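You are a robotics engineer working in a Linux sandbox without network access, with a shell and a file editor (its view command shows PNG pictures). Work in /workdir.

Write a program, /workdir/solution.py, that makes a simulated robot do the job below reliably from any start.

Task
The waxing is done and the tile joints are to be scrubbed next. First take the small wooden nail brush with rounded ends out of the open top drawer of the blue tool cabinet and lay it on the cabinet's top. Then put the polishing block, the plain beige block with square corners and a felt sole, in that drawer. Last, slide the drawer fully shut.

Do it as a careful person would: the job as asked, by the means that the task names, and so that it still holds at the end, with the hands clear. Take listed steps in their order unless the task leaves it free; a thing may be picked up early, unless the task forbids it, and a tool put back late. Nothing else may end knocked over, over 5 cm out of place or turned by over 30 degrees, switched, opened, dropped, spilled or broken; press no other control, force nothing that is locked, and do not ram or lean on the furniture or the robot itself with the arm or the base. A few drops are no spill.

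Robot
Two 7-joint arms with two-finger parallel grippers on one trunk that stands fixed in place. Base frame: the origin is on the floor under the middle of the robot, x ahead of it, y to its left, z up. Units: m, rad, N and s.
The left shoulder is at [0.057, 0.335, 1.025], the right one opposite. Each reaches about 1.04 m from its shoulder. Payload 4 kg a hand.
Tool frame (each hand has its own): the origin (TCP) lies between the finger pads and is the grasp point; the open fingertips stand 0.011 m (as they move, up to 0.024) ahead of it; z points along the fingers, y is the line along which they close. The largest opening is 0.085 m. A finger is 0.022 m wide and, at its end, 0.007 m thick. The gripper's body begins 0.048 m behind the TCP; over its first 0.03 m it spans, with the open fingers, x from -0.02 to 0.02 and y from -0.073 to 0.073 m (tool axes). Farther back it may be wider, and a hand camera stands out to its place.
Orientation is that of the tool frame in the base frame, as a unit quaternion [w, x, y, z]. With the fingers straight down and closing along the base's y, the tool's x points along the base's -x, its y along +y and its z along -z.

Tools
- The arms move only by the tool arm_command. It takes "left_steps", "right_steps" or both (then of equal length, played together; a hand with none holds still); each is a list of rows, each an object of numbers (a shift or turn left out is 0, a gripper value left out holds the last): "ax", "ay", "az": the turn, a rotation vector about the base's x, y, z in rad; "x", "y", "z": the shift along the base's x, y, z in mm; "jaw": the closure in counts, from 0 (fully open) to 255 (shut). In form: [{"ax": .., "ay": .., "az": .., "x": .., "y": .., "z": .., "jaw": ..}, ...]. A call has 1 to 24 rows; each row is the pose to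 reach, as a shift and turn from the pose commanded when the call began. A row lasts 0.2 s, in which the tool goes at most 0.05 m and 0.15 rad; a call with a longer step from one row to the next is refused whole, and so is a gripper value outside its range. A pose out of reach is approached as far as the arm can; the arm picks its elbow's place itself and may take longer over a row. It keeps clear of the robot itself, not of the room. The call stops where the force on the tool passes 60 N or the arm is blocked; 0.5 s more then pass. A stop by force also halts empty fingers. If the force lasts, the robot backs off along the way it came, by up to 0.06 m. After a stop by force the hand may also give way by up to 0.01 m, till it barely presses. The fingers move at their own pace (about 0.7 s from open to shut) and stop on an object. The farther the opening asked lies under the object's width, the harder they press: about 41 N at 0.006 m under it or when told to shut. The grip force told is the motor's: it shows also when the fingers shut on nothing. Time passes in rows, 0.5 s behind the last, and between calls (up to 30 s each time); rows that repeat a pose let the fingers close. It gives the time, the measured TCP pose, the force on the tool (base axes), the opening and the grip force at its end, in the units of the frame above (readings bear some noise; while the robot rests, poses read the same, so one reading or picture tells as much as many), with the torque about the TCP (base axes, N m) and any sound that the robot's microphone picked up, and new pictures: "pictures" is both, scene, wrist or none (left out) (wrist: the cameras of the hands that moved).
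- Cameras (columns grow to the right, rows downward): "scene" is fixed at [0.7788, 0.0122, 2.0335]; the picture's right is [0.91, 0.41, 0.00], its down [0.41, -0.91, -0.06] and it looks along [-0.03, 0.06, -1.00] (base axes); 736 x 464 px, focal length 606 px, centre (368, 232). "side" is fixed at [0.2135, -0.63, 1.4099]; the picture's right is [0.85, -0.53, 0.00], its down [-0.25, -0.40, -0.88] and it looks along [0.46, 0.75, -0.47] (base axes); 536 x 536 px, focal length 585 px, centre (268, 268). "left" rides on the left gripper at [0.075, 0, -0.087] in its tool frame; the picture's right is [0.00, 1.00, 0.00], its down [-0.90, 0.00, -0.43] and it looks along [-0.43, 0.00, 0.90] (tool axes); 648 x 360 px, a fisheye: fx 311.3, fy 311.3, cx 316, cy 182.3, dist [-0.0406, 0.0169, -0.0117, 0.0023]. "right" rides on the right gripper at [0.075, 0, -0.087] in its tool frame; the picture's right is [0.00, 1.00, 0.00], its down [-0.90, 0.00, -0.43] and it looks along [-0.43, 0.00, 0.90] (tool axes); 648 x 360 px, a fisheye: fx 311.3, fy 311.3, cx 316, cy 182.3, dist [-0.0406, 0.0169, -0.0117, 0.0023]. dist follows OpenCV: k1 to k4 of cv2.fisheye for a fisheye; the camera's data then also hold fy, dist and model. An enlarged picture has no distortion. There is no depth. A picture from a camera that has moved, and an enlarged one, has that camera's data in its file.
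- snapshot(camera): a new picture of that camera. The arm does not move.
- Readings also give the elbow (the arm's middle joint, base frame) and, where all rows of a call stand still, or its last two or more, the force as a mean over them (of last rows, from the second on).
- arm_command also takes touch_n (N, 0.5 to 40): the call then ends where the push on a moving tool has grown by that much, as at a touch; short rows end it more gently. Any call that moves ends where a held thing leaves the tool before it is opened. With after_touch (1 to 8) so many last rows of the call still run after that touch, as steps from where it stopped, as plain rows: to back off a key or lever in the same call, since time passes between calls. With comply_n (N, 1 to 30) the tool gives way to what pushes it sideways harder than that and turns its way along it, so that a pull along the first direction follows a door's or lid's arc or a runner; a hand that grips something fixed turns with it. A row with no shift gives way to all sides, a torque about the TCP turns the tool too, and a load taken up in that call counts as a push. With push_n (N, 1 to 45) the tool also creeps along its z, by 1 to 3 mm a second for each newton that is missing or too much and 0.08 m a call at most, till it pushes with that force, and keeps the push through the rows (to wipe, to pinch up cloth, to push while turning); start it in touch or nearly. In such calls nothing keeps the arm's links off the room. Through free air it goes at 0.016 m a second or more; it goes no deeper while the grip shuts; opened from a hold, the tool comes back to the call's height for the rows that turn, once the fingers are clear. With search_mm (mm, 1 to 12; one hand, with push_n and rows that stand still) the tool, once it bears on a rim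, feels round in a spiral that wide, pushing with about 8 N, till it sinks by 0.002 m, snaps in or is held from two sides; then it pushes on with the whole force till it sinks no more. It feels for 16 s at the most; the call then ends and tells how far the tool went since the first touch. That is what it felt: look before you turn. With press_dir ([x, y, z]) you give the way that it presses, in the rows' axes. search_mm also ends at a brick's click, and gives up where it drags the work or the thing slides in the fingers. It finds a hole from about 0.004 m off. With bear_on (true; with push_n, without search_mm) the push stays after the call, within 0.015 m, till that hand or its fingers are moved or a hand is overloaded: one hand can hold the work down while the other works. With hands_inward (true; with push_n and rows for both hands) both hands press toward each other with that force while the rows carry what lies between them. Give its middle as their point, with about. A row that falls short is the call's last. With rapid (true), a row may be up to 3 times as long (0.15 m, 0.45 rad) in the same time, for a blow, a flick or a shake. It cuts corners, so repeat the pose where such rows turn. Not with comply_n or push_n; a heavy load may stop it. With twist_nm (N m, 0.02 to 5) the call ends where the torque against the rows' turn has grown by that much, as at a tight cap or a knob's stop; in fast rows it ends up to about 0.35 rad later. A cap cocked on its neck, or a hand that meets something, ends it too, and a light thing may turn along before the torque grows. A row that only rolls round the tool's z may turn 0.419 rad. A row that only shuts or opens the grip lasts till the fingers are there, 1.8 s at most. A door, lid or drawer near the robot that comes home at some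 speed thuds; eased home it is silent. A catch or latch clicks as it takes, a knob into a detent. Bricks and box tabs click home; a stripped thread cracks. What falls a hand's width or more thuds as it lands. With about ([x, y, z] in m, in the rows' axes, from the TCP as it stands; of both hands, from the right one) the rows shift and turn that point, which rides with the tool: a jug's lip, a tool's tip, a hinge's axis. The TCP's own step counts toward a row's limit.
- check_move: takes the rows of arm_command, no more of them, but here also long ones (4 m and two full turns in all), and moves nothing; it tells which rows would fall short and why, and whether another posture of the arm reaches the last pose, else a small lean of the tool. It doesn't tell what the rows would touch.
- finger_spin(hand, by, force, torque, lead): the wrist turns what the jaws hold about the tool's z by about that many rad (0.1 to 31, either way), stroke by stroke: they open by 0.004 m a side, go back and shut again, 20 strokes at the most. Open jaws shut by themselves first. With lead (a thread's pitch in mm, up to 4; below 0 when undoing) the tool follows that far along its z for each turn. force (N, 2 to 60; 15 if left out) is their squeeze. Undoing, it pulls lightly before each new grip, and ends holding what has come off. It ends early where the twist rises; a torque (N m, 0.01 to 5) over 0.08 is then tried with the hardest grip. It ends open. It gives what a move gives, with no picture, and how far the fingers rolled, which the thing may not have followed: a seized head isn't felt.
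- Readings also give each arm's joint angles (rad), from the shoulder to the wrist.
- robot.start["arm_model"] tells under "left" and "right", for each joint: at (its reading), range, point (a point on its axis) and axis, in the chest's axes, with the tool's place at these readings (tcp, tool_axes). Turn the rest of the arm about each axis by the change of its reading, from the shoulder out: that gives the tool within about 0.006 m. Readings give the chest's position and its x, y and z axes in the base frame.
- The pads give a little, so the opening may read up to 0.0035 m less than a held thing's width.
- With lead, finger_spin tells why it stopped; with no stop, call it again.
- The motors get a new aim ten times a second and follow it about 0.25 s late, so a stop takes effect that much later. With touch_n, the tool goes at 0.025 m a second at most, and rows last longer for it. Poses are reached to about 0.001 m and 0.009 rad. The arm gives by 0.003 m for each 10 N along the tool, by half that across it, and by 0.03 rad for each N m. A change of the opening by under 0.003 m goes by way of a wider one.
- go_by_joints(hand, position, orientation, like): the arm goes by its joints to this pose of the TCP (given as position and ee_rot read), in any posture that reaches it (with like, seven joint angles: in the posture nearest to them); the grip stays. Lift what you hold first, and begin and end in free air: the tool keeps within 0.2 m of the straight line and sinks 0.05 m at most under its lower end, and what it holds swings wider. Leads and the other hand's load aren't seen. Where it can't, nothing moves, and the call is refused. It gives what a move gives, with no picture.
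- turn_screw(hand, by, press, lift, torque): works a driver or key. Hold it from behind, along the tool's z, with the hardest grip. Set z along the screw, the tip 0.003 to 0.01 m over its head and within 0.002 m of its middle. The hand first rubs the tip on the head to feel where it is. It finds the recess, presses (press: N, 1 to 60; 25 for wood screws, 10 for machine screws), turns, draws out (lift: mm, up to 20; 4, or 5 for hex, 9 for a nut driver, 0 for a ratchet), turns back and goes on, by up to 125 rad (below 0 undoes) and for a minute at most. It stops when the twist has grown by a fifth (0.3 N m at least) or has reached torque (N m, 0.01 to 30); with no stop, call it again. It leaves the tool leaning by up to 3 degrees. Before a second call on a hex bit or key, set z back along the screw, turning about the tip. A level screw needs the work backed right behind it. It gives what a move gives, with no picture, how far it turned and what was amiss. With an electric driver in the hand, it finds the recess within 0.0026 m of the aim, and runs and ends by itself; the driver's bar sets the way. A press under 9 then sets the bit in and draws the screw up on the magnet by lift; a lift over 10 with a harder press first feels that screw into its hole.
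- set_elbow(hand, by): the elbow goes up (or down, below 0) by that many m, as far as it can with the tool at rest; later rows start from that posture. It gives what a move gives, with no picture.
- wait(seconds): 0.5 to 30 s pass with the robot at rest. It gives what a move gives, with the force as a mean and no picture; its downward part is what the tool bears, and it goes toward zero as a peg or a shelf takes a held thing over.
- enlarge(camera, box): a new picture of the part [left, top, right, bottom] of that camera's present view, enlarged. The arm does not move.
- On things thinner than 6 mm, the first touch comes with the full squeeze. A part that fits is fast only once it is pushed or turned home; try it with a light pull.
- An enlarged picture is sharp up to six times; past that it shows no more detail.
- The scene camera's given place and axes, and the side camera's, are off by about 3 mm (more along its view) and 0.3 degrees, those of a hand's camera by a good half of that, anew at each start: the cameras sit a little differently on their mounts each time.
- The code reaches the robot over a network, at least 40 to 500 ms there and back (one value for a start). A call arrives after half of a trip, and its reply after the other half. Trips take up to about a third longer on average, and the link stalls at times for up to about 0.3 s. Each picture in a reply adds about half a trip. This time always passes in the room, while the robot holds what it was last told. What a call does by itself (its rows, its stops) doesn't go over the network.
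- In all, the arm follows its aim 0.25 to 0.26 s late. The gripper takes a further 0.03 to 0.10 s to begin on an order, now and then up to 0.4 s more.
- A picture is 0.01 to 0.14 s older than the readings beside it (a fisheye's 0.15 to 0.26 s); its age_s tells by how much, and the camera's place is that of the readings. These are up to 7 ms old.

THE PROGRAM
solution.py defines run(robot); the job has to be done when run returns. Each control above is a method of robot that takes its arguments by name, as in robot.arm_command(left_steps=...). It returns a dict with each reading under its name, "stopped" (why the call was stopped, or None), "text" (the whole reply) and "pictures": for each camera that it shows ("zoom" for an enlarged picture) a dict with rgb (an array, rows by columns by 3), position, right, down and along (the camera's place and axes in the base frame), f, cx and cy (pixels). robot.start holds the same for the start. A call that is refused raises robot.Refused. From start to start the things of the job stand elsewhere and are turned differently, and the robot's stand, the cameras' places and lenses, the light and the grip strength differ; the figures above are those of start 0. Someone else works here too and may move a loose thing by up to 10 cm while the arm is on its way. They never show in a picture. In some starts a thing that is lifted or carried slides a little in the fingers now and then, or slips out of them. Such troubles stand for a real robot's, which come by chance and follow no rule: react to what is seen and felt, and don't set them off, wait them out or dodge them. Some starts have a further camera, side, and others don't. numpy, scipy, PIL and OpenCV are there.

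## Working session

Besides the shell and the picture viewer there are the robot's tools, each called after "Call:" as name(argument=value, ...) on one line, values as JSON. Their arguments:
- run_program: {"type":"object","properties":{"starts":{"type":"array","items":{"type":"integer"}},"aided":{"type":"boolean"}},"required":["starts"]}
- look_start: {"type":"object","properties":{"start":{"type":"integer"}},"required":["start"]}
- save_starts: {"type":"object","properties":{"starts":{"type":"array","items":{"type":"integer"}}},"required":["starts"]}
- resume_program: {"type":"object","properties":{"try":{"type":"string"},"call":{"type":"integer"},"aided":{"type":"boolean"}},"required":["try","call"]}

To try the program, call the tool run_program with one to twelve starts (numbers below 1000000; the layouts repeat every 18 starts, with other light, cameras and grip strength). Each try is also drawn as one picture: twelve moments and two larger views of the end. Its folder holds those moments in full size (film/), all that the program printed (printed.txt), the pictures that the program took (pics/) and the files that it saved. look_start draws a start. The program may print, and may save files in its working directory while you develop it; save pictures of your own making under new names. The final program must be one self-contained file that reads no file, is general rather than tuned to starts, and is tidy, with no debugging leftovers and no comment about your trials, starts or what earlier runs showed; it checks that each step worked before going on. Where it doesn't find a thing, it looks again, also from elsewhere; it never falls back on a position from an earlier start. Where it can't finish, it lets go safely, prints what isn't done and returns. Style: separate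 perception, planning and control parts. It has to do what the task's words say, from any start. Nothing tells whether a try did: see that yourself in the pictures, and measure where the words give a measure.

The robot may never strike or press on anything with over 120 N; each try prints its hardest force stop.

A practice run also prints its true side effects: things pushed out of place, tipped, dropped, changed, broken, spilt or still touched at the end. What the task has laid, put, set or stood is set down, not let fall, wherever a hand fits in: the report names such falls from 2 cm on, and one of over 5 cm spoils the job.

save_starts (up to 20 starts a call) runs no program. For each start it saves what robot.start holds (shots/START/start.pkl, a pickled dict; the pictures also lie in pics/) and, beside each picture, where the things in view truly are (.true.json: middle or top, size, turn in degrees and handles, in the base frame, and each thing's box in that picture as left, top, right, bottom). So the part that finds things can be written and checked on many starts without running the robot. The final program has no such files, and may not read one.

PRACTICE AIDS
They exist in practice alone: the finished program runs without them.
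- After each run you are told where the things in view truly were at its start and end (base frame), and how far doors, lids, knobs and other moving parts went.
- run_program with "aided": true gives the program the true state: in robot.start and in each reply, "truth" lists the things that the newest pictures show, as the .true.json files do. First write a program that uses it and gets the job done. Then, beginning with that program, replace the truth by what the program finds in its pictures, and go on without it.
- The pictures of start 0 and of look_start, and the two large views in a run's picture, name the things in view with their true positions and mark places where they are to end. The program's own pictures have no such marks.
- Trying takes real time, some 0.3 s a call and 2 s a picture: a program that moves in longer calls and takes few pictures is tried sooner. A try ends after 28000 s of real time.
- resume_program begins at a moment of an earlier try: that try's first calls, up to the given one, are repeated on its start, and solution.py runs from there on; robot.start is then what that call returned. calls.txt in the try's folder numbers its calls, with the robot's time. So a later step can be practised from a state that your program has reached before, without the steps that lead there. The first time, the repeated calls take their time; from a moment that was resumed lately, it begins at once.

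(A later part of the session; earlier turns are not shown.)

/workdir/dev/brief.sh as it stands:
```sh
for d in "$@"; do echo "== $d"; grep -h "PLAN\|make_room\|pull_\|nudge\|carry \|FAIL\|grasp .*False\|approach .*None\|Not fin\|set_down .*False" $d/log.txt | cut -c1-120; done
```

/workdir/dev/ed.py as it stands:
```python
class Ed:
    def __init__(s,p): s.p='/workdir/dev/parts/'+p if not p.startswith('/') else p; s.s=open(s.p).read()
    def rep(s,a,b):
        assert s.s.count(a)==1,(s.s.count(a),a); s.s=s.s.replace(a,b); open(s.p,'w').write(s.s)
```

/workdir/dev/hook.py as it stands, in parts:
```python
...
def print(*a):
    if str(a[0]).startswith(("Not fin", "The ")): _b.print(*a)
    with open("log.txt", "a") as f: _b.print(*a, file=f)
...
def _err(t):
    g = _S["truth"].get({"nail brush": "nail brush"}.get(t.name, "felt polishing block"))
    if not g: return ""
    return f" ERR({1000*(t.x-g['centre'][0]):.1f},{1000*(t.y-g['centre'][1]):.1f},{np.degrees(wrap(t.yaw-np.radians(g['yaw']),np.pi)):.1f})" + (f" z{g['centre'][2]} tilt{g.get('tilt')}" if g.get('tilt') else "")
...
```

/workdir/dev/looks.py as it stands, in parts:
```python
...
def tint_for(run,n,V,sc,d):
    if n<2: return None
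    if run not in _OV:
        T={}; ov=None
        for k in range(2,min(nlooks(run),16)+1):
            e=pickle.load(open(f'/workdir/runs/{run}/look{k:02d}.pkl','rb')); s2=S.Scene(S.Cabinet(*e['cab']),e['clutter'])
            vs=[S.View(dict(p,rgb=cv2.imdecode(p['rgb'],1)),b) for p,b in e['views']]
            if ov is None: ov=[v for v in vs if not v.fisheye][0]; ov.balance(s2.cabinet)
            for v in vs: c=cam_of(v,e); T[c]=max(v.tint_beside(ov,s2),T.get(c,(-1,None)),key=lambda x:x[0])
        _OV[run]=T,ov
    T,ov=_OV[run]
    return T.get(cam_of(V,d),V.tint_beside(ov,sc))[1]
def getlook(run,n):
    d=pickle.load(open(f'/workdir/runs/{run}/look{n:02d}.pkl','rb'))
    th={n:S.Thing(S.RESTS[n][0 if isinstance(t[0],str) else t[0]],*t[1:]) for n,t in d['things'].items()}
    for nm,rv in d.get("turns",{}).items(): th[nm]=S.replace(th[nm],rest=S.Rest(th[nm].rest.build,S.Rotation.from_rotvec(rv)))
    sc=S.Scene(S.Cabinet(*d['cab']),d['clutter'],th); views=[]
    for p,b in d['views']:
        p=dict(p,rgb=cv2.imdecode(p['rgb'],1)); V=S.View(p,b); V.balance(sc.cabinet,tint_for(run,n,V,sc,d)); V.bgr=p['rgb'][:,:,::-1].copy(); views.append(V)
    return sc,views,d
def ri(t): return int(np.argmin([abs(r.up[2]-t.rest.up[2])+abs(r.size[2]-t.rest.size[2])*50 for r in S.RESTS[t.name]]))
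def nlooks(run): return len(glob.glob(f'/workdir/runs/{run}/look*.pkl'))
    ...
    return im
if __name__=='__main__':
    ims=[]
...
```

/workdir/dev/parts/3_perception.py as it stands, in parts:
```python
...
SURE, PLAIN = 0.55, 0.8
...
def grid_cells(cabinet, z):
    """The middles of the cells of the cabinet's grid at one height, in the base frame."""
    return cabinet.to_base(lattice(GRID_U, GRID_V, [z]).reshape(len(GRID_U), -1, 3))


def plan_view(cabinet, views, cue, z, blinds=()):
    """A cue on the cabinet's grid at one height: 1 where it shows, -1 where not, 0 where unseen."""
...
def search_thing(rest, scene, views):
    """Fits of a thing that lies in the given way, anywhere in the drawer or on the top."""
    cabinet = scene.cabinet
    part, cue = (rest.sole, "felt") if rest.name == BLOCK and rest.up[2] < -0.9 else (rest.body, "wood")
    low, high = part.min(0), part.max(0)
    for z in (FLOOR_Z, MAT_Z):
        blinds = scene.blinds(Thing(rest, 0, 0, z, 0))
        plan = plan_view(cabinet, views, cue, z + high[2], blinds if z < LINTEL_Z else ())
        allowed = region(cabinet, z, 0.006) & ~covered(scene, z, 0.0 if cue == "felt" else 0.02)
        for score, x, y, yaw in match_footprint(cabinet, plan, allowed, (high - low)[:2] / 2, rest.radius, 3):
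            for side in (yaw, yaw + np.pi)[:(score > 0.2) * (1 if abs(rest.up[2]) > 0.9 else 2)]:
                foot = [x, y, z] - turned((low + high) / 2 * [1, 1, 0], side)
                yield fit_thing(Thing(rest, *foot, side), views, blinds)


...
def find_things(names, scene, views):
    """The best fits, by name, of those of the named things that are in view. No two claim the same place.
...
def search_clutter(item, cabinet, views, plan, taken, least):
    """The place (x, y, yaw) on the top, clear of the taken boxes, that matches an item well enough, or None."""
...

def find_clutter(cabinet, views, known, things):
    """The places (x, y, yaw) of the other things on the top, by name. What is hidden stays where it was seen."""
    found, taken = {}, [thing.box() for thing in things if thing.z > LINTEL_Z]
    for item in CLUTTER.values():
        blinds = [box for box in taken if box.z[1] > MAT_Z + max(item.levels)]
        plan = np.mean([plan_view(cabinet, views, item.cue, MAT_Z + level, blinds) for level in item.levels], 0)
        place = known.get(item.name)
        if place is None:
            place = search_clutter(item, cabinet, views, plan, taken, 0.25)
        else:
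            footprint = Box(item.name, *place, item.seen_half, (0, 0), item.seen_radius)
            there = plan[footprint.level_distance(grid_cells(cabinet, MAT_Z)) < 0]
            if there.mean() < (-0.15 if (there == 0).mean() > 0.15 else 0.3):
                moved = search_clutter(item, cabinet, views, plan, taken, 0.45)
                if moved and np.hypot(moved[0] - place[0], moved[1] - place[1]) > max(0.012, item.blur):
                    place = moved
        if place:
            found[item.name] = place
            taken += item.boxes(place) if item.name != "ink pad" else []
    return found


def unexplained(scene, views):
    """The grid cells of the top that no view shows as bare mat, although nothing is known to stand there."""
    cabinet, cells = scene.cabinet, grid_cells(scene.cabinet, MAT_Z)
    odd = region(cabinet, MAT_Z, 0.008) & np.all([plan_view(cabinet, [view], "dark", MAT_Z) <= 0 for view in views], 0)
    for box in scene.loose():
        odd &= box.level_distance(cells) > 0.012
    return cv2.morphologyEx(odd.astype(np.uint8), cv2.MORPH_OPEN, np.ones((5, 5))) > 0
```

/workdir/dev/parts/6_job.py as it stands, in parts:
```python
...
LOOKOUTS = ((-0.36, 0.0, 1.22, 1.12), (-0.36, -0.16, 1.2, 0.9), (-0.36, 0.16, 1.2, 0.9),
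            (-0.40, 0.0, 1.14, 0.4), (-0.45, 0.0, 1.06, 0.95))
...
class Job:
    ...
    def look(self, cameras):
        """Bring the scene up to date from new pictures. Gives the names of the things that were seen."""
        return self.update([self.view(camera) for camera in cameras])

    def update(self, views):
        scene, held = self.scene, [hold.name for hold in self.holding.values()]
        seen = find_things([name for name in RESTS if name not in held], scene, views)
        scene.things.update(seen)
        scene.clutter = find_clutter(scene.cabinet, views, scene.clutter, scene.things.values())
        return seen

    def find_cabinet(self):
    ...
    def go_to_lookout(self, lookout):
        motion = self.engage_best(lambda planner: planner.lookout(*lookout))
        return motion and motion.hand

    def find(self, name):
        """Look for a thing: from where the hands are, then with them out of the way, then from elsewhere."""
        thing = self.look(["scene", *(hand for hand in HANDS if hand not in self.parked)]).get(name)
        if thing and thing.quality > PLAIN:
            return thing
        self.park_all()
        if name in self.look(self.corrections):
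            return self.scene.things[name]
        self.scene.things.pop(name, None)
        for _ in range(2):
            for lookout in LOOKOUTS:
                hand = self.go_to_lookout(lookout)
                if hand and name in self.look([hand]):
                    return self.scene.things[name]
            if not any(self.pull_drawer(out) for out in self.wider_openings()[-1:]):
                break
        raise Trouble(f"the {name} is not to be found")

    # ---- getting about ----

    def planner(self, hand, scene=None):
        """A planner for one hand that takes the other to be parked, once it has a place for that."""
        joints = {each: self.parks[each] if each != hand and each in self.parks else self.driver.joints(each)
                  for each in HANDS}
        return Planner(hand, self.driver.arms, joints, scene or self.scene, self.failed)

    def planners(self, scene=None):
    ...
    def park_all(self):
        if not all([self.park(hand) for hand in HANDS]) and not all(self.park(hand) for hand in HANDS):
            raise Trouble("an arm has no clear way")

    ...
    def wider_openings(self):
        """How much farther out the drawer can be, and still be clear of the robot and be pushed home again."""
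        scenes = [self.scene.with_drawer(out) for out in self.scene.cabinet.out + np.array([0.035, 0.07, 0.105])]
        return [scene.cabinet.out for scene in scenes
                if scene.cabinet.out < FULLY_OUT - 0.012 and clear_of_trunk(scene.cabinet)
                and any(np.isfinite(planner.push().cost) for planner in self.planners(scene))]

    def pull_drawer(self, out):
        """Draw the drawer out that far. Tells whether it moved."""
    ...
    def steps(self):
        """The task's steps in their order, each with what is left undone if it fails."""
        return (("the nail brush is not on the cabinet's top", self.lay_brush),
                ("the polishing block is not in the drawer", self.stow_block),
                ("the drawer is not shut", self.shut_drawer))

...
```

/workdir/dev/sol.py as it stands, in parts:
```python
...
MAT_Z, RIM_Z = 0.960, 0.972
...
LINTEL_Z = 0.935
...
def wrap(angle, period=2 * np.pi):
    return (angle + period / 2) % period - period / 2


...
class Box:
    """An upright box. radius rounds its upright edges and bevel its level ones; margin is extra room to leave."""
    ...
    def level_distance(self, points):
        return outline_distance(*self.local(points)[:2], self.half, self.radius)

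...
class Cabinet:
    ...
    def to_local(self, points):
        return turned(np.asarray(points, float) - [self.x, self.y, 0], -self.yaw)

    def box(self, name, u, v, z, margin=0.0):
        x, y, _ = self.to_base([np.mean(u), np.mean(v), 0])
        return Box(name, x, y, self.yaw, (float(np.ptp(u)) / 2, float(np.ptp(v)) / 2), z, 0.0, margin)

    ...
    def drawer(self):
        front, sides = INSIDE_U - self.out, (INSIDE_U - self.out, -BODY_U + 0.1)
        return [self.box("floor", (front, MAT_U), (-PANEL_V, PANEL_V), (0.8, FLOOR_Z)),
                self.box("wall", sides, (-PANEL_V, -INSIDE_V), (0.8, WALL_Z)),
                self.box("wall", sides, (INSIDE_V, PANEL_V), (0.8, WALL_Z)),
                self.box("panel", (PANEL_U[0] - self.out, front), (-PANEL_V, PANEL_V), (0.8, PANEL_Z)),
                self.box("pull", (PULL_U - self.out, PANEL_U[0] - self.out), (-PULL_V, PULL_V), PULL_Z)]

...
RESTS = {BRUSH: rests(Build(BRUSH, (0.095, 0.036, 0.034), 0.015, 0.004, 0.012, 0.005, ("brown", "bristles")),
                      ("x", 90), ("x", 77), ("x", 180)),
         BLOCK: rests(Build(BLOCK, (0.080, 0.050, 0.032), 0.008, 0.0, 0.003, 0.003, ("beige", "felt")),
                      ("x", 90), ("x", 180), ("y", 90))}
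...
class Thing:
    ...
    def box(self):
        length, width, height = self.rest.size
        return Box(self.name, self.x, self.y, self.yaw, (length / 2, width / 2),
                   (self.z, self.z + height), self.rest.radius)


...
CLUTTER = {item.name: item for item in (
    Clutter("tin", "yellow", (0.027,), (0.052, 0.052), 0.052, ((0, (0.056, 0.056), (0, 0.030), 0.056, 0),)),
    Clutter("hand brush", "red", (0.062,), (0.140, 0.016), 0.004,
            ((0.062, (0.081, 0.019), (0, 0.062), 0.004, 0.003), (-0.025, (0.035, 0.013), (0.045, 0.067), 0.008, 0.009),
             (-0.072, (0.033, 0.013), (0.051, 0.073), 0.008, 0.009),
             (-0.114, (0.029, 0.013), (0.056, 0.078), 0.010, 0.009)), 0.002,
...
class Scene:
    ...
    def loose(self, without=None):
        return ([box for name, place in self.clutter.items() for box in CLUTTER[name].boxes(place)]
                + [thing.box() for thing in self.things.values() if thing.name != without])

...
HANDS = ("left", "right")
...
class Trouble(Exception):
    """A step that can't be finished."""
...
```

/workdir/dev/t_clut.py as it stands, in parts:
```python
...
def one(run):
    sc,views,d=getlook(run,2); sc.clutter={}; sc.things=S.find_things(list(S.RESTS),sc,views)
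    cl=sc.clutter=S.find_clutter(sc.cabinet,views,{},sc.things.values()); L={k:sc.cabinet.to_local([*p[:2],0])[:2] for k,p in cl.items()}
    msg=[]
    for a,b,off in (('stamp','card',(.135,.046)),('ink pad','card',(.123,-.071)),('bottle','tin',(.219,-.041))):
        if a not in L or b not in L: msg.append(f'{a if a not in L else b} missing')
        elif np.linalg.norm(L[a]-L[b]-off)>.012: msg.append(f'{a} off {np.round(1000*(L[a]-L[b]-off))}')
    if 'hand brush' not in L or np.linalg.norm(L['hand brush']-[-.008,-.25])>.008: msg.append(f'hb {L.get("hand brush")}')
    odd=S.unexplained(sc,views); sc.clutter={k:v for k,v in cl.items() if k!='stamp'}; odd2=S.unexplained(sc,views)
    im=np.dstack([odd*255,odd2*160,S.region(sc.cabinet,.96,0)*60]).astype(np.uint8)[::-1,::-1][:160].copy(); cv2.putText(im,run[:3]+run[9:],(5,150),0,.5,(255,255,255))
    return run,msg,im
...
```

```bash
cd /workdir; sh dev/brief.sh runs/019_start10; sed -n 1,24p runs/018_start205/log.txt | cut -c1-260;  sh dev/brief.sh runs/018_start205 | tail -n +6 | cut -c1-90 | head -40
```

```text
== runs/019_start10
[160] PLAN 4.7s right c3.0 yaw-142 sk20 t0 r9 ah21 z30 o85 SLIDE -> [ 0.514 -0.045  0.882  0.571]
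[218] carry 0s -> True
[202] look1 2.9s ['N0 [-0.136 -0.059  0.96 ] yaw159.4 q1.00 ERR(-2.8,0.8,0.4)', 'P2 [-0.066  0.227  0.96 ] yaw180.3 q0.59 ERR(49.0,504.0,-43.7)'] {'tin': [-0.048, 0.021, 0], 'hand brush': [-0.008, -0.25, 0], 'card': [-0.066, 0.192, 87], 'ink pad': [0.057, 0.12
    travel True 1 off [ 0.181 -0.008  0.161  0.008  0.014 -0.002 -0.012] None
[217] look2 3.6s ['N0 [-0.135 -0.059  0.96 ] yaw159.0 q0.96 ERR(-0.7,0.9,-0.0)', 'P2 [-0.081  0.174  0.96 ] yaw89.9 q0.64 ERR(36.3,450.9,45.9)'] {'tin': [-0.045, 0.018, 0], 'hand brush': [-0.005, -0.251, 0], 'card': [-0.066, 0.225, 91], 'ink pad': [0.057, 0.12
[217] survey Cabinet(x=np.float64(0.9663938504328995), y=np.float64(0.10202568499714752), yaw=np.float64(0.00039459825597240074), out=np.float64(0.2468864532331243)) {'scene': (np.float64(-1.3), np.float64(-0.1), np.float64(2.0))}
[223] look3 2.2s ['N0 [-0.135 -0.059  0.96 ] yaw159.0 q0.96 ERR(-0.8,0.9,0.0)', 'P2 [-0.081  0.174  0.96 ] yaw89.9 q0.63 ERR(36.2,450.9,45.9)'] {}
[232] look4 1.7s ['N0 [-0.136 -0.059  0.96 ] yaw159.2 q1.00 ERR(-1.6,1.2,0.2)', 'P2 [-0.081  0.174  0.96 ] yaw89.9 q0.58 ERR(36.3,450.8,45.9)'] {}
[232] PLAN 1.7s left c4.4 yaw120 sk30 t-53 r-18 ah23 z38 o85 -> [0.614 0.26  0.898 1.215]
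[232] make_room 0s -> False
[243] look5 2.3s ['N0 [-0.136 -0.059  0.96 ] yaw159.3 q1.00 ERR(-1.4,0.9,0.3)'] {}
[243] approach 2s -> None
[248] look6 2.3s ['N0 [-0.136 -0.059  0.96 ] yaw159.3 q0.99 ERR(-1.4,0.8,0.3)', 'P2 [-0.081  0.174  0.96 ] yaw89.9 q0.52 ERR(36.3,450.8,45.9)'] {}
    travel True 1 off [ 0.143 -0.007  0.123  0.005  0.014 -0.001 -0.014] None
[257] look7 1.8s ['N0 [-0.136 -0.059  0.96 ] yaw159.2 q1.00 ERR(-1.6,1.2,0.2)', 'P2 [-0.081  0.174  0.96 ] yaw89.9 q0.58 ERR(36.3,450.8,45.9)'] {}
[257] PLAN 2.5s left c5.3 yaw-120 sk-30 t-53 r18 ah23 z38 o85 -> [ 0.634  0.215  0.898 -1.554]
[257] make_room 0s -> False
[269] look8 2.0s ['N0 [-0.136 -0.059  0.96 ] yaw159.2 q1.00 ERR(-1.5,1.1,0.2)'] {}
[269] approach 2s -> None
[274] look9 2.1s ['N0 [-0.136 -0.059  0.96 ] yaw159.2 q1.00 ERR(-1.5,1.1,0.2)'] {}
[282] look10 1.6s ['N0 [-0.136 -0.059  0.96 ] yaw159.1 q1.00 ERR(-1.6,1.2,0.1)', 'P2 [-0.081  0.166  0.96 ] yaw89.9 q0.59 ERR(36.3,443.1,45.9)'] {}
[282] PLAN 2.5s left c5.5 yaw-60 sk30 t45 r18 ah-19 z34 o85 -> [ 0.624  0.218  0.898 -1.482]
[282] make_room 0s -> False
[296] look11 2.0s ['N0 [-0.136 -0.059  0.96 ] yaw159.2 q0.98 ERR(-1.5,0.7,0.2)'] {}
[296] approach 2s -> None
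[300] look12 2.1s ['N0 [-0.136 -0.059  0.96 ] yaw159.2 q0.98 ERR(-1.5,0.7,0.2)'] {}
[257] make_room 0s -> False
[269] approach 2s -> None
[282] PLAN 2.5s left c5.5 yaw-60 sk30 t45 r18 ah-19 z34 o85 -> [ 0.624  0.218  0.898 -1.48
[282] make_room 0s -> False
[296] approach 2s -> None
[310] PLAN 2.1s left c5.6 yaw-60 sk30 t60 r9 ah-12 z28 o85 -> [ 0.636  0.225  0.91  -1.478
[310] make_room 0s -> False
[337] approach 4s -> None
[348] PLAN 1.5s left c5.9 yaw120 sk30 t-53 r-18 ah23 z38 o85 -> [0.614 0.26  0.898 1.215]
[348] make_room 0s -> False
[360] approach 2s -> None
[374] PLAN 2.7s left c6.8 yaw-120 sk-30 t-53 r18 ah23 z38 o85 -> [ 0.634  0.215  0.898 -1.
[374] make_room 0s -> False
[420] nudge 17s -> True
[430] PLAN 3.8s left c6.8 yaw-120 sk-30 t-53 r18 ah23 z38 o85 -> [ 0.634  0.215  0.898 -1.
[430] make_room 0s -> False
[484] nudge 21s -> True
[494] PLAN 3.4s left c6.8 yaw-120 sk-30 t-53 r18 ah23 z38 o85 -> [ 0.634  0.215  0.898 -1.
[494] make_room 0s -> False
[550] nudge 24s -> True
[562] PLAN 3.9s left c6.8 yaw-120 sk-30 t-53 r18 ah23 z38 o85 -> [ 0.634  0.215  0.898 -1.
[562] make_room 0s -> False
[606] nudge 25s -> True
[616] PLAN 3.5s left c6.8 yaw-120 sk-30 t-53 r18 ah23 z38 o85 -> [ 0.634  0.215  0.898 -1.
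[616] make_room 0s -> False
[670] nudge 20s -> True
[683] PLAN 2.5s left c6.8 yaw-120 sk-30 t-53 r18 ah23 z38 o85 -> [ 0.634  0.215  0.898 -1.
[683] make_room 0s -> False
[716] nudge 16s -> True
[729] PLAN 2.1s left c6.8 yaw-120 sk-30 t-53 r18 ah23 z38 o85 -> [ 0.634  0.215  0.898 -1.
[729] make_room 0s -> False
[760] nudge 14s -> True
[772] PLAN 2.3s left c6.8 yaw-120 sk-30 t-53 r18 ah23 z38 o85 -> [ 0.634  0.215  0.898 -1.
[772] make_room 0s -> False
[803] nudge 15s -> True
[815] PLAN 2.4s left c6.8 yaw-120 sk-30 t-53 r18 ah23 z38 o85 -> [ 0.634  0.215  0.898 -1.
[815] make_room 0s -> False
[864] nudge 15s -> True
[876] PLAN 2.5s left c6.8 yaw-120 sk-30 t-53 r18 ah23 z38 o85 -> [ 0.634  0.215  0.898 -1.
[876] make_room 0s -> False
```

```bash
cd /workdir; export OMP_NUM_THREADS=1; python - <<'E'
import sys,re; sys.path.insert(0,'dev')
from ed import Ed
e=Ed('3_perception.py')
a=e.s.index('def find_clutter('); b=e.s.index('def unexplained(')
e.s=e.s[:a]+'''def find_clutter(item, scene, views):
    """The place (x, y, yaw) of an item on the top, or None. What is hidden stays where it was seen."""
    cabinet, place = scene.cabinet, scene.clutter.get(item.name)
    taken = [box for box in scene.loose() if box.z[0] > LINTEL_Z and box.name not in (item.name, "ink pad")]
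    blinds = [box for box in taken if box.z[1] > MAT_Z + max(item.levels)]
    plan = np.mean([plan_view(cabinet, views, item.cue, MAT_Z + level, blinds) for level in item.levels], 0)
    if place is None:
        return search_clutter(item, cabinet, views, plan, taken, 0.25)
    footprint = Box(item.name, *place, item.seen_half, (0, 0), item.seen_radius)
    there = plan[footprint.level_distance(grid_cells(cabinet, MAT_Z)) < 0]
    if there.mean() < (-0.15 if (there == 0).mean() > 0.15 else 0.3):
        moved = search_clutter(item, cabinet, views, plan, taken, 0.45)
        if moved and np.hypot(moved[0] - place[0], moved[1] - place[1]) > max(0.012, item.blur):
            return moved
    return place


def update_scene(scene, names, views):
    """Bring the clutter and the named things up to date. Gives, by name, the things that were seen.

    What has a colour of its own comes first, so that it can't be taken for one of the wooden things.
    """
    def update_clutter(wooden):
        for item in CLUTTER.values():
            place = (item.cue == "wood") == wooden and find_clutter(item, scene, views)
            if place:
                scene.clutter[item.name] = place

    update_clutter(wooden=False)
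    seen = find_things(names, scene, views)
    scene.things.update(seen)
    update_clutter(wooden=True)
    return seen


'''+e.s[b:]
e.rep('''        plan = plan_view(cabinet, views, cue, z + high[2], blinds if z < LINTEL_Z else ())
''','''        plan = plan_view(cabinet, views, cue, z + high[2], [box for box in blinds if box.name not in RESTS])
''')
e=Ed('6_job.py')
e.rep('''        scene, held = self.scene, [hold.name for hold in self.holding.values()]
        seen = find_things([name for name in RESTS if name not in held], scene, views)
        scene.things.update(seen)
        scene.clutter = find_clutter(scene.cabinet, views, scene.clutter, scene.things.values())
        return seen
''','''        held = [hold.name for hold in self.holding.values()]
        return update_scene(self.scene, [name for name in RESTS if name not in held], views)
''')
a=e.s.index('    def find(self, name):'); b=e.s.index('    # ---- getting about')
e.s=e.s[:a]+'''    def vantages(self):
        """Cameras to look with: from where the hands are, then with them out of the way, then from elsewhere."""
        yield ["scene", *(hand for hand in HANDS if hand not in self.parked)]
        self.park_all()
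        yield list(self.corrections)
        for lookout in LOOKOUTS:
            hand = self.go_to_lookout(lookout)
            if hand:
                yield [hand]

    def find(self, name):
        """Look for a thing till it is seen plainly, or else take its best sighting; it may lie far in the drawer."""
        for _ in range(2):
            sightings = []
            for cameras in self.vantages():
                thing = self.look(cameras).get(name)
                sightings += [thing] if thing else []
                if thing and thing.quality > PLAIN:
                    return thing
            self.scene.things.pop(name, None)
            if sightings:
                return self.scene.things.setdefault(name, max(sightings, key=lambda each: each.quality))
            if not any(self.pull_drawer(out) for out in self.wider_openings()[-1:]):
                break
        raise Trouble(f"the {name} is not to be found")

'''+e.s[b:]
open(e.p,'w').write(e.s)
E
sh dev/build.sh dev
cat > dev/t_seq.py <<'E'
# replay all looks of runs through update_scene with a running scene
from looks import *
import multiprocessing as mp
TN={S.BRUSH:'nail brush',S.BLOCK:'felt polishing block'}
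def one(run):
    msg=[]; cl={}; T=[]
    for n in range(1,min(nlooks(run),LIM)+1):
        sc,views,d=getlook(run,n); sc.clutter=dict(cl) if n>2 else {}
        if FRESH: sc.things={}
        t0=time.time(); names=[k for k in S.RESTS if k not in d['holding']]; seen=S.update_scene(sc,names,views); T.append(time.time()-t0)
        if n==2:
            L={k:sc.cabinet.to_local([*p[:2],0])[:2] for k,p in sc.clutter.items()}
            for a,b,off in (('stamp','card',(.135,.046)),('ink pad','card',(.123,-.071)),('bottle','tin',(.219,-.041))):
                if a not in L or b not in L: msg.append(f'{a if a not in L else b} missing')
                elif np.linalg.norm(L[a]-L[b]-off)>.012: msg.append(f'{a} off {np.round(1000*(L[a]-L[b]-off))}')
        msg+=[f'{n}:{k} {np.round(1000*np.subtract(p,cl.get(k,(0,0,0)))[:2])}' for k,p in sc.clutter.items() if n>2 and p!=cl.get(k)]
        cl=sc.clutter
        for k in names:
            g=d['truth'].get(TN[k]); th=seen.get(k)
            if not g: continue
            if th is None: msg.append(f'{n}:{k[0]}-'); continue
            e=1000*np.hypot(th.x-g['centre'][0],th.y-g['centre'][1]); a=abs(np.degrees(S.wrap(th.yaw-np.radians(g['yaw']),np.pi)))
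            if e>(8 if n>1 else 14) or a>4.5 or th.quality<.7 or (ri(th)==0)!=(g['tilt']<5): msg.append(f'{n}:{k[0]}{ri(th)} q{th.quality:.2f} e{e:.0f} a{a:.0f}')
    return run,msg,np.mean(T)
FRESH='fresh' in sys.argv; LIM=int(os.environ.get('LIM',24))
if __name__=='__main__':
    runs=[os.path.basename(p) for a in sys.argv[1:] for p in sorted(glob.glob('/workdir/runs/'+a))]; T=[]
    for run,msg,t in mp.Pool(2).imap(one,[r for r in runs if nlooks(r)>2]):
        T.append(t)
        if msg: print(run,'; '.join(msg))
    print(len(T),np.mean(T))
E
LIM=14 python dev/t_seq.py '018*' '019*' '017_start205' '016_start10' fresh; time python dev/t_seq.py '01[4-7]*'
```

```text
018_start205 5:p-
017_start205 12:n-; 13:n-; 14:n-
4 1.5016304533202924
015_start10 5:n-
015_start12 15:n-
015_start13 12:p-
015_start14 13:n-; 14:n-; 15:n-; 17:n-; 18:n-; 19:n-
015_start16 5:n-; 6:n-
016_start16 14:n2 q0.85 e1 a1; 15:n0 q0.67 e4 a0
017_start199 7:n0 q0.99 e2 a2; 8:n0 q1.00 e2 a2; 9:stamp [ 27. -21.]; 9:n0 q0.97 e5 a7; 10:n0 q1.00 e4 a6; 11:n0 q1.00 e4 a6; 12:n0 q1.00 e4 a6
017_start202 1:n0 q1.00 e18 a1
017_start205 12:n-; 13:n-; 14:n-
24 0.729015228606709
real	2m44.349s
user	4m58.615s
sys	0m1.765s
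```

```bash
cd /workdir; ls; ls dev dev/parts; wc -l dev/parts/*; cat dev/build.sh; cat dev/resume.py; ls runs | tail -20
```

```text
dev
pics
runs
shots
solution.py
start0
dev:
avg.py
brief.sh
build.sh
colours.py
common.py
crop.py
ed.py
geo.py
grip.py
hook.py
kin0.py
looks.py
m0.png
m2.png
mkscenes.py
montage.py
moves.py
out.txt
ov2.py
overview.py
parts
parts_v1
parts_v2
parts_v3
probe_base.py
probe_drop.py
resume.py
scenes.pkl
sol.py
t_bottle.py
t_clut.py
t_clut2.py
t_col.py
t_col2.py
t_col3.py
t_col4.py
t_dbg.py
t_dims.py
t_front.py
t_hb.py
t_hb2.py
t_kin.py
t_lookplan.py
t_looks.py
t_mc.py
t_mc2.py
t_nudge.py
t_perc.py
t_plan.py
t_r17.py
t_right.py
t_seq.py
t_show.py
t_side.py
t_x.py

dev/parts:
1_shapes.py
2_body.py
3_perception.py
4_planning.py
5_control.py
6_job.py
   318 dev/parts/1_shapes.py
   167 dev/parts/2_body.py
   521 dev/parts/3_perception.py
   666 dev/parts/4_planning.py
   105 dev/parts/5_control.py
   439 dev/parts/6_job.py
  2216 total
cd /workdir; cat dev/parts/[0-9]*.py > dev/sol.py
case "$1" in dev) ;; log) cat dev/sol.py dev/hook.py > solution.py;; *) cp dev/sol.py solution.py;; esac


# ---- dev: resume support ----
_run = run
def run(robot):
    s0 = _pickle.load(open("/workdir/shots/0/start.pkl", "rb"))
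    if "arm_model" not in robot.start:
        robot.start["arm_model"] = s0["arm_model"]
    for k in ("chest position", "chest axes"):
        if k not in robot.start: robot.start[k] = robot.wait(seconds=0.5)[k]
    robot.start["pictures"] = {"scene": None}
    def lay(self):
        self.find_cabinet(); self.park_all(); self.survey()
    Job.lay_brush = lay
    _run(robot)
015_start12
015_start13
015_start14
015_start15
015_start16
015_start17
016_start10
016_start12
016_start16
017_start198
017_start199
017_start200
017_start201
017_start202
017_start203
017_start204
017_start205
017_start206
018_start205
019_start10
```

```bash
cd /workdir; cat dev/parts/6_job.py
```

```text
# ======================================================================================
# The job
# ======================================================================================

LOOKOUTS = ((-0.36, 0.0, 1.22, 1.12), (-0.36, -0.16, 1.2, 0.9), (-0.36, 0.16, 1.2, 0.9),
            (-0.40, 0.0, 1.14, 0.4), (-0.45, 0.0, 1.06, 0.95))
ATTEMPTS = 16
AWKWARD, DESPERATE = 3.5, 6.0


class Job:
    def __init__(self, robot):
        self.driver = Driver(robot)
        self.fixed = [name for name in ("scene", "side") if name in robot.start["pictures"]]
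        self.scene = None
        self.overview = None
        self.corrections = {}
        self.tints = {}
        self.parks = {}
        self.parked = set()
        self.holding = {}
        self.way_back = {}
        self.failed = []

    # ---- looking ----

    def view(self, camera):
        balls = [self.driver.balls()]
        for hand, hold in self.holding.items():
            position, rotation = self.driver.frame(hand)
            balls.append(np.column_stack([placed(hold.balls(), position, rotation.as_matrix()),
                                          hold.balls()[:, 3] + 0.012]))
        view = View(self.driver.picture(camera), np.vstack(balls))
        if camera in self.corrections:
            view.shift(*self.corrections[camera])
        if self.overview:
            self.tints[camera] = max(view.tint_beside(self.overview, self.scene), self.tints.get(camera, (-1, None)),
                                     key=lambda each: each[0])
            view.balance(self.scene.cabinet, self.tints[camera][1])
        return view

    def look(self, cameras):
        """Bring the scene up to date from new pictures. Gives the names of the things that were seen."""
        return self.update([self.view(camera) for camera in cameras])

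    def update(self, views):
        held = [hold.name for hold in self.holding.values()]
        return update_scene(self.scene, [name for name in RESTS if name not in held], views)

    def find_cabinet(self):
        """Find the cabinet from where the arms are, or else with the hands drawn back."""
        for _ in range(4):
            fixed, moving = ([self.view(camera) for camera in cameras] for cameras in (self.fixed, HANDS))
            cabinet = (locate_cabinet(fixed[:1], moving) or locate_cabinet(fixed[1:], moving)
                       or locate_cabinet(moving, fixed))
            if cabinet:
                self.scene = Scene(cabinet)
                for view in fixed:
                    view.balance(cabinet)
                self.update(fixed[:1])
                self.overview = fixed[0]
                return
            for hand, arm in self.driver.arms.items():
                pose = self.driver.pose(hand)
                pose[:3] += 0.15 * (arm.shoulder - pose[:3]) * [1, 1, 0] + [0, 0, 0.03]
                self.driver.move(hand, [pose], touch_n=10)
        raise Trouble("the cabinet with its open drawer is not to be seen")

    def survey(self):
        """Measure the cabinet with a hand camera, which is the more exact, and set the fixed cameras by it."""
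        fixed = {camera: self.view(camera) for camera in self.fixed}
        self.overview, self.tints = fixed["scene"], {}
        self.overview.balance(self.scene.cabinet)
        for lookout in LOOKOUTS[:3]:
            hand = self.go_to_lookout(lookout)
            if hand is None:
                continue
            view = self.view(hand)
            cabinet, _, matched, visible = fit_cabinet(self.scene.cabinet, [view], 0.001)
            if matched > 0.6 and visible > 0.45:
                break
        else:
            raise Trouble("the cabinet could not be measured")
        for camera, each in fixed.items():
            believed, height, matched, visible = fit_cabinet(cabinet, [each])
            if matched > 0.5 and visible > 0.3:
                self.corrections[camera] = (believed, height, cabinet)
                each.shift(believed, height, cabinet)
        views = [view, fixed["scene"]]
        self.scene = Scene(replace(cabinet, out=measure_drawer(cabinet, views, 0.1)[0]))
        self.update(views)
        self.scene.odd = unexplained(self.scene, views)

    def go_to_lookout(self, lookout):
        motion = self.engage_best(lambda planner: planner.lookout(*lookout))
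        return motion and motion.hand

    def vantages(self):
        """Cameras to look with: from where the hands are, then with them out of the way, then from elsewhere."""
        yield ["scene", *(hand for hand in HANDS if hand not in self.parked)]
        self.park_all()
        yield list(self.corrections)
        for lookout in LOOKOUTS:
            hand = self.go_to_lookout(lookout)
            if hand:
                yield [hand]

    def find(self, name):
        """Look for a thing till it is seen plainly, or else take its best sighting; it may lie far in the drawer."""
        for _ in range(2):
            sightings = []
            for cameras in self.vantages():
                thing = self.look(cameras).get(name)
                sightings += [thing] if thing else []
                if thing and thing.quality > PLAIN:
                    return thing
            self.scene.things.pop(name, None)
            if sightings:
                return self.scene.things.setdefault(name, max(sightings, key=lambda each: each.quality))
            if not any(self.pull_drawer(out) for out in self.wider_openings()[-1:]):
                break
        raise Trouble(f"the {name} is not to be found")

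    # ---- getting about ----

    def planner(self, hand, scene=None):
        """A planner for one hand that takes the other to be parked, once it has a place for that."""
        joints = {each: self.parks[each] if each != hand and each in self.parks else self.driver.joints(each)
                  for each in HANDS}
        return Planner(hand, self.driver.arms, joints, scene or self.scene, self.failed)

    def planners(self, scene=None):
        return [self.planner(hand, scene) for hand in HANDS]

    def travel(self, hand, posture):
        """Take an arm through free air to a posture. Tells whether it got there."""
        self.withdraw(hand)
        self.parked.discard(hand)
        for _ in range(3):
            joints = {each: self.driver.joints(each) for each in HANDS}
            way = Planner(hand, self.driver.arms, joints, self.scene).transit(posture)
            if way is None:
                return False
            if self.driver.travel(hand, way):
                return True
        return False

    def withdraw(self, hand):
        """Take the hand out from among the things, by the way that was noted for it."""
        corners = self.way_back.pop(hand, None)
        if corners:
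            self.driver.move(hand, corners)

    def park(self, hand):
        if hand in self.parked:
            return True
        self.withdraw(hand)
        for posture in [self.parks[hand]] if hand in self.parks else self.planner(hand).parking(self.overview.eye):
            if self.travel(hand, posture):
                self.parks[hand] = self.driver.joints(hand)
                self.parked.add(hand)
                return True
        return False

    def park_all(self):
        if not all([self.park(hand) for hand in HANDS]) and not all(self.park(hand) for hand in HANDS):
            raise Trouble("an arm has no clear way")

    def engage(self, motion, opening=OPEN):
        """Park the other arm and bring this one to the start of a motion. Tells whether that worked."""
        if not np.isfinite(motion.cost) or not all(self.park(hand) for hand in HANDS if hand != motion.hand):
            return False
        if not self.travel(motion.hand, motion.posture):
            if not (self.park(motion.hand) and self.travel(motion.hand, motion.posture)):
                return False
        if abs(self.driver.opening(motion.hand) - opening) > 0.003:
            self.driver.jaws(motion.hand, opening)
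        return True

    def engage_best(self, plan, opening=OPEN):
        """Bring the hand that is better placed for a planned motion to its start. Gives the motion, or None."""
        motions = sorted(map(plan, self.planners()), key=lambda each: each.cost + 0.2 * (each.hand in self.parked))
        return next((motion for motion in motions if self.engage(motion, opening)), None)

    # ---- moving a thing ----

    def plan(self, scene, name, z):
        """The best pick of a thing, and the room on the top that the block's pick will need afterwards."""
        thing, block, keep_free = scene.things[name], scene.things.get(BLOCK), ()
        if name == BRUSH and block:
            later = plan_pick(self.planners(scene), block, FLOOR_Z)
            keep_free = swept_low(later) if later else ()
        pick = plan_pick(self.planners(scene), thing, z, True, keep_free) if thing.tipped else None
        return pick or plan_pick(self.planners(scene), thing, z, False, keep_free), keep_free

    def transfer(self, name, z):
        """Move a thing to the top or into the drawer, till it has been set down and is seen to lie there properly."""
        was_set_down = False
        for _ in range(ATTEMPTS):
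            thing = self.find(name)
            if was_set_down and thing.z == z and not thing.tipped:
                return
            pick, keep_free = self.plan(self.scene, name, z)
            cost = pick.cost if pick else np.inf
            if cost > AWKWARD and self.make_room(thing, z, cost) or cost > DESPERATE and self.nudge(thing, z, cost):
                was_set_down = False
                continue
            if pick is None:
                break
            pick = self.approach(pick)
            was_set_down = bool(pick) and self.grasp(pick) and self.carry(pick, z, keep_free)
        thing = self.find(name)
        if thing.z != z:
            raise Trouble(f"no safe way was found to move the {name}")
        if thing.tipped:
            print(f"The {name} could not be set on its sole.")

    def make_room(self, thing, z, cost):
        """Draw the drawer farther out if a thing in it is then much easier to take. Tells whether that was done."""
        outs = self.wider_openings() if thing.z < LINTEL_Z else []
        picks = [self.plan(self.scene.with_drawer(out), thing.name, z)[0] for out in outs]
        costs = [pick.cost + 5 * (out - outs[0]) if pick else np.inf for pick, out in zip(picks, outs)]
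        if outs and min(costs) < cost - 1:
            return self.pull_drawer(outs[np.argmin(costs)])
        under_top = self.scene.cabinet.to_local(thing.foot)[0] > -BODY_U - 0.06
        return bool(outs) and under_top and np.isinf(cost) and self.pull_drawer(outs[-1])

    def nudge(self, thing, z, cost):
        """Push a thing a little with the shut fingers if it is then much easier to take. Tells whether that was tried."""
        motion = plan_nudge(self.planners(), thing, z, cost - 2.5)
        if motion is None or not self.engage(motion, 0.0):
            return False
        hand, (standoff, over, start, end) = motion.hand, motion.path
        seen = self.look(["scene", hand]).get(thing.name)
        if seen and seen.rest.size == thing.rest.size and np.linalg.norm(seen.foot - thing.foot) < 0.005:
            self.way_back[hand] = [standoff]
            if self.driver.move(hand, [over]):
                self.way_back[hand] = [over, standoff]
                if not self.driver.feel(hand, start, 4.0, fine=0.008):
                    self.driver.feel(hand, end, 6.0, fine=0.06)
                    self.way_back[hand] = [start, over, standoff]
            if np.linalg.norm(self.driver.pose(hand)[:3] - end[:3]) > 0.008:
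                self.failed.append(motion)
            self.withdraw(hand)
        self.driver.jaws(hand, OPEN)
        return True

    def approach(self, pick):
        """Bring the open hand just over the thing, looking on the way. Gives the corrected pick, or None."""
        hand, name = pick.approach.hand, pick.thing.name
        if not self.engage(pick.approach, pick.hold.opening):
            self.failed.append(pick.approach)
            return None
        for stage in (1, 2):
            views = [self.view("scene"), self.view(hand)]
            thing = self.update(views).get(name)
            if thing:
                close = fit_thing(thing, views[1:], self.scene.blinds(thing), (0.005, 0.003, 0.002))
                thing = close if close.quality > SURE else thing
            corrected = thing and self.planner(hand).adjusted(pick, thing)
            if corrected:
                standoff, via, near, _ = corrected.approach.path
                self.way_back[hand] = [via, standoff]
            if not (corrected and self.driver.move(hand, [via, near][stage - 1:])):
                if not thing or np.linalg.norm(thing.foot - pick.thing.foot) < 0.008:
                    self.failed.append(pick.approach)
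                self.withdraw(hand)
                return None
            pick = corrected
        return pick

    def grasp(self, pick):
        """Go down round the thing and close on it. Tells whether the fingers hold something of its width."""
        hand, hold = pick.approach.hand, pick.hold
        near, grasp = pick.approach.path[2:]
        self.way_back[hand] = [near, *self.way_back[hand]]
        self.driver.feel(hand, grasp, 5.0, fine=0.008)
        if np.linalg.norm(self.driver.pose(hand)[:3] - grasp[:3]) < 0.005:
            if -0.006 < self.driver.jaws(hand, 0.0) - hold.width < 0.008:
                self.holding[hand] = hold
                del self.scene.things[hold.name]
                return True
            self.driver.jaws(hand, hold.opening)
        self.failed.append(pick.approach)
        self.withdraw(hand)
        return False

    def grips(self, hand):
        return self.driver.opening(hand) > 0.6 * self.holding[hand].width

    def keeps_hold(self, hand):
        """Whether the thing is still in the fingers; if it is gone, the hand backs away."""
        if self.grips(hand):
            return True
        del self.holding[hand]
        self.way_back[hand] = self.planner(hand).way_out(self.driver.pose(hand), 0.0)
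        self.withdraw(hand)
        self.driver.jaws(hand, OPEN)
        return False

    def carry(self, pick, z, keep_free):
        """Lift the held thing, carry it to a free place and set it down. Tells whether it got there."""
        hand, hold, driver = pick.approach.hand, pick.hold, self.driver
        driver.move(hand, pick.lift, 0.012)
        path = pick.carry
        for _ in range(3):
            if not self.keeps_hold(hand):
                return False
            self.look(["scene", hand])
            planner = self.planner(hand)
            if path is None or not planner.still_clear(hold, path):
                path = planner.carry(hold, driver.pose(hand), z, keep_free).path
            if path is None:
                break
            arrived = driver.move(hand, path[:-1], 0.02)
            if not self.keeps_hold(hand):
                return False
            if arrived and self.set_down(hand, path, z):
                return True
            keep_free, path = [*keep_free, (*hold.thing(path[-1], z).foot, 0.04)], None
        if self.keeps_hold(hand):
            self.put_back(hand)
        return False

    def set_down(self, hand, path, z):
        """Lower the held thing till it touches and let go, unless it touches far too early."""
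        hold, driver, (above, place) = self.holding[hand], self.driver, path[-2:]
        driver.feel(hand, place - 0.012 * UP, 2.5)
        if self.grips(hand) and driver.pose(hand)[2] > place[2] + 0.006:
            driver.feel(hand, place, 9.0)
        if not self.grips(hand) or driver.pose(hand)[2] > place[2] + 0.028:
            driver.move(hand, [above], 0.012)
            return False
        driver.jaws(hand, hold.opening)
        del self.holding[hand]
        self.scene.things[hold.name] = hold.thing(place, z)
        driver.move(hand, [above], 0.012)
        self.way_back[hand] = [path[-3], *self.planner(hand).way_out(path[-3], hold.opening)]
        self.withdraw(hand)
        return True

    def put_back(self, hand):
        """Set the held thing down on what is right under it."""
        hold, high = self.holding.pop(hand), self.driver.pose(hand)
        self.driver.feel(hand, high - (high[2] - FLOOR_Z) * UP, 3.0)
        self.driver.jaws(hand, hold.opening)
        self.driver.move(hand, [high], 0.012)
        self.way_back[hand] = self.planner(hand).way_out(high, hold.opening)
        self.withdraw(hand)

    # ---- the drawer ----

    def wider_openings(self):
        """How much farther out the drawer can be, and still be clear of the robot and be pushed home again."""
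        scenes = [self.scene.with_drawer(out) for out in self.scene.cabinet.out + np.array([0.035, 0.07, 0.105])]
        return [scene.cabinet.out for scene in scenes
                if scene.cabinet.out < FULLY_OUT - 0.012 and clear_of_trunk(scene.cabinet)
                and any(np.isfinite(planner.push().cost) for planner in self.planners(scene))]

    def pull_drawer(self, out):
        """Draw the drawer out that far. Tells whether it moved."""
        cabinet = self.scene.cabinet
        motion = self.engage_best(lambda planner: planner.pull(out), 0.0)
        if motion is None:
            return False
        hand, (over, behind, drawn) = motion.hand, motion.path
        if not self.driver.feel(hand, behind, 5.0, fine=0.004):
            self.driver.feel(hand, drawn, 20.0, fine=0.004)
        free = self.driver.pose(hand)
        free[:3] += 0.012 * unit(cabinet.yaw)
        self.driver.move(hand, [free, free + (over - behind)])
        self.driver.jaws(hand, OPEN)
        out, _ = measure_drawer(cabinet, [self.view("scene"), self.view(hand)], 0.1)
        self.scene = self.scene.with_drawer(out)
        return out > cabinet.out + 0.01

    def shut_drawer(self):
        """Push the drawer home gently, till both the fingers' place and the pictures show it shut."""
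        for force in (12.0, 20.0, 30.0):
            cabinet = self.scene.cabinet
            motion = self.engage_best(Planner.push, 0.0)
            if motion is None:
                raise Trouble("the drawer's pull is out of reach")
            hand, (over, before, shut) = motion.hand, motion.path
            inward = np.append(unit(cabinet.yaw), np.zeros(3))
            if not self.driver.feel(hand, before, 5.0, fine=0.004):
                self.driver.feel(hand, shut + 0.008 * inward, force, fine=0.04)
            reached = self.driver.pose(hand)
            left = (shut - reached) @ inward
            back = reached - min(0.05, (reached - before) @ inward) * inward
            self.driver.move(hand, [back, back + over - before])
            out, plain = measure_drawer(cabinet, [self.view("scene"), self.view(hand)])
            if left < 0.007 and (out < 0.008 or plain < 0.2):
                self.scene = self.scene.with_drawer(0.0)
                return
            self.scene = self.scene.with_drawer(out if plain > 0.2 else left)
        raise Trouble("the drawer does not shut")

    # ---- the whole ----

    def steps(self):
        """The task's steps in their order, each with what is left undone if it fails."""
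        return (("the nail brush is not on the cabinet's top", self.lay_brush),
                ("the polishing block is not in the drawer", self.stow_block),
                ("the drawer is not shut", self.shut_drawer))

    def lay_brush(self):
        self.find_cabinet()
        self.park_all()
        self.survey()
        self.transfer(BRUSH, MAT_Z)

    def stow_block(self):
        self.transfer(BLOCK, FLOOR_Z)
        if BRUSH not in self.scene.things or self.scene.things[BRUSH].z != MAT_Z:
            self.transfer(BRUSH, MAT_Z)

    def let_go(self):
        """Set down whatever is held right where it is, and take the hands away."""
        for hand in list(self.holding):
            self.put_back(hand)
        if self.scene:
            for hand in HANDS:
                self.park(hand)


def run(robot):
    job = Job(robot)
    steps = job.steps()
    for done, (_, step) in enumerate(steps):
        try:
            step()
        except (Trouble, robot.Refused) as trouble:
            print(f"Not finished, as {trouble}: " + "; ".join(undone for undone, _ in steps[done:]) + ".")
            break
    try:
        job.let_go()
    except robot.Refused as trouble:
        print(f"The hands could not be taken away: {trouble}")
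```

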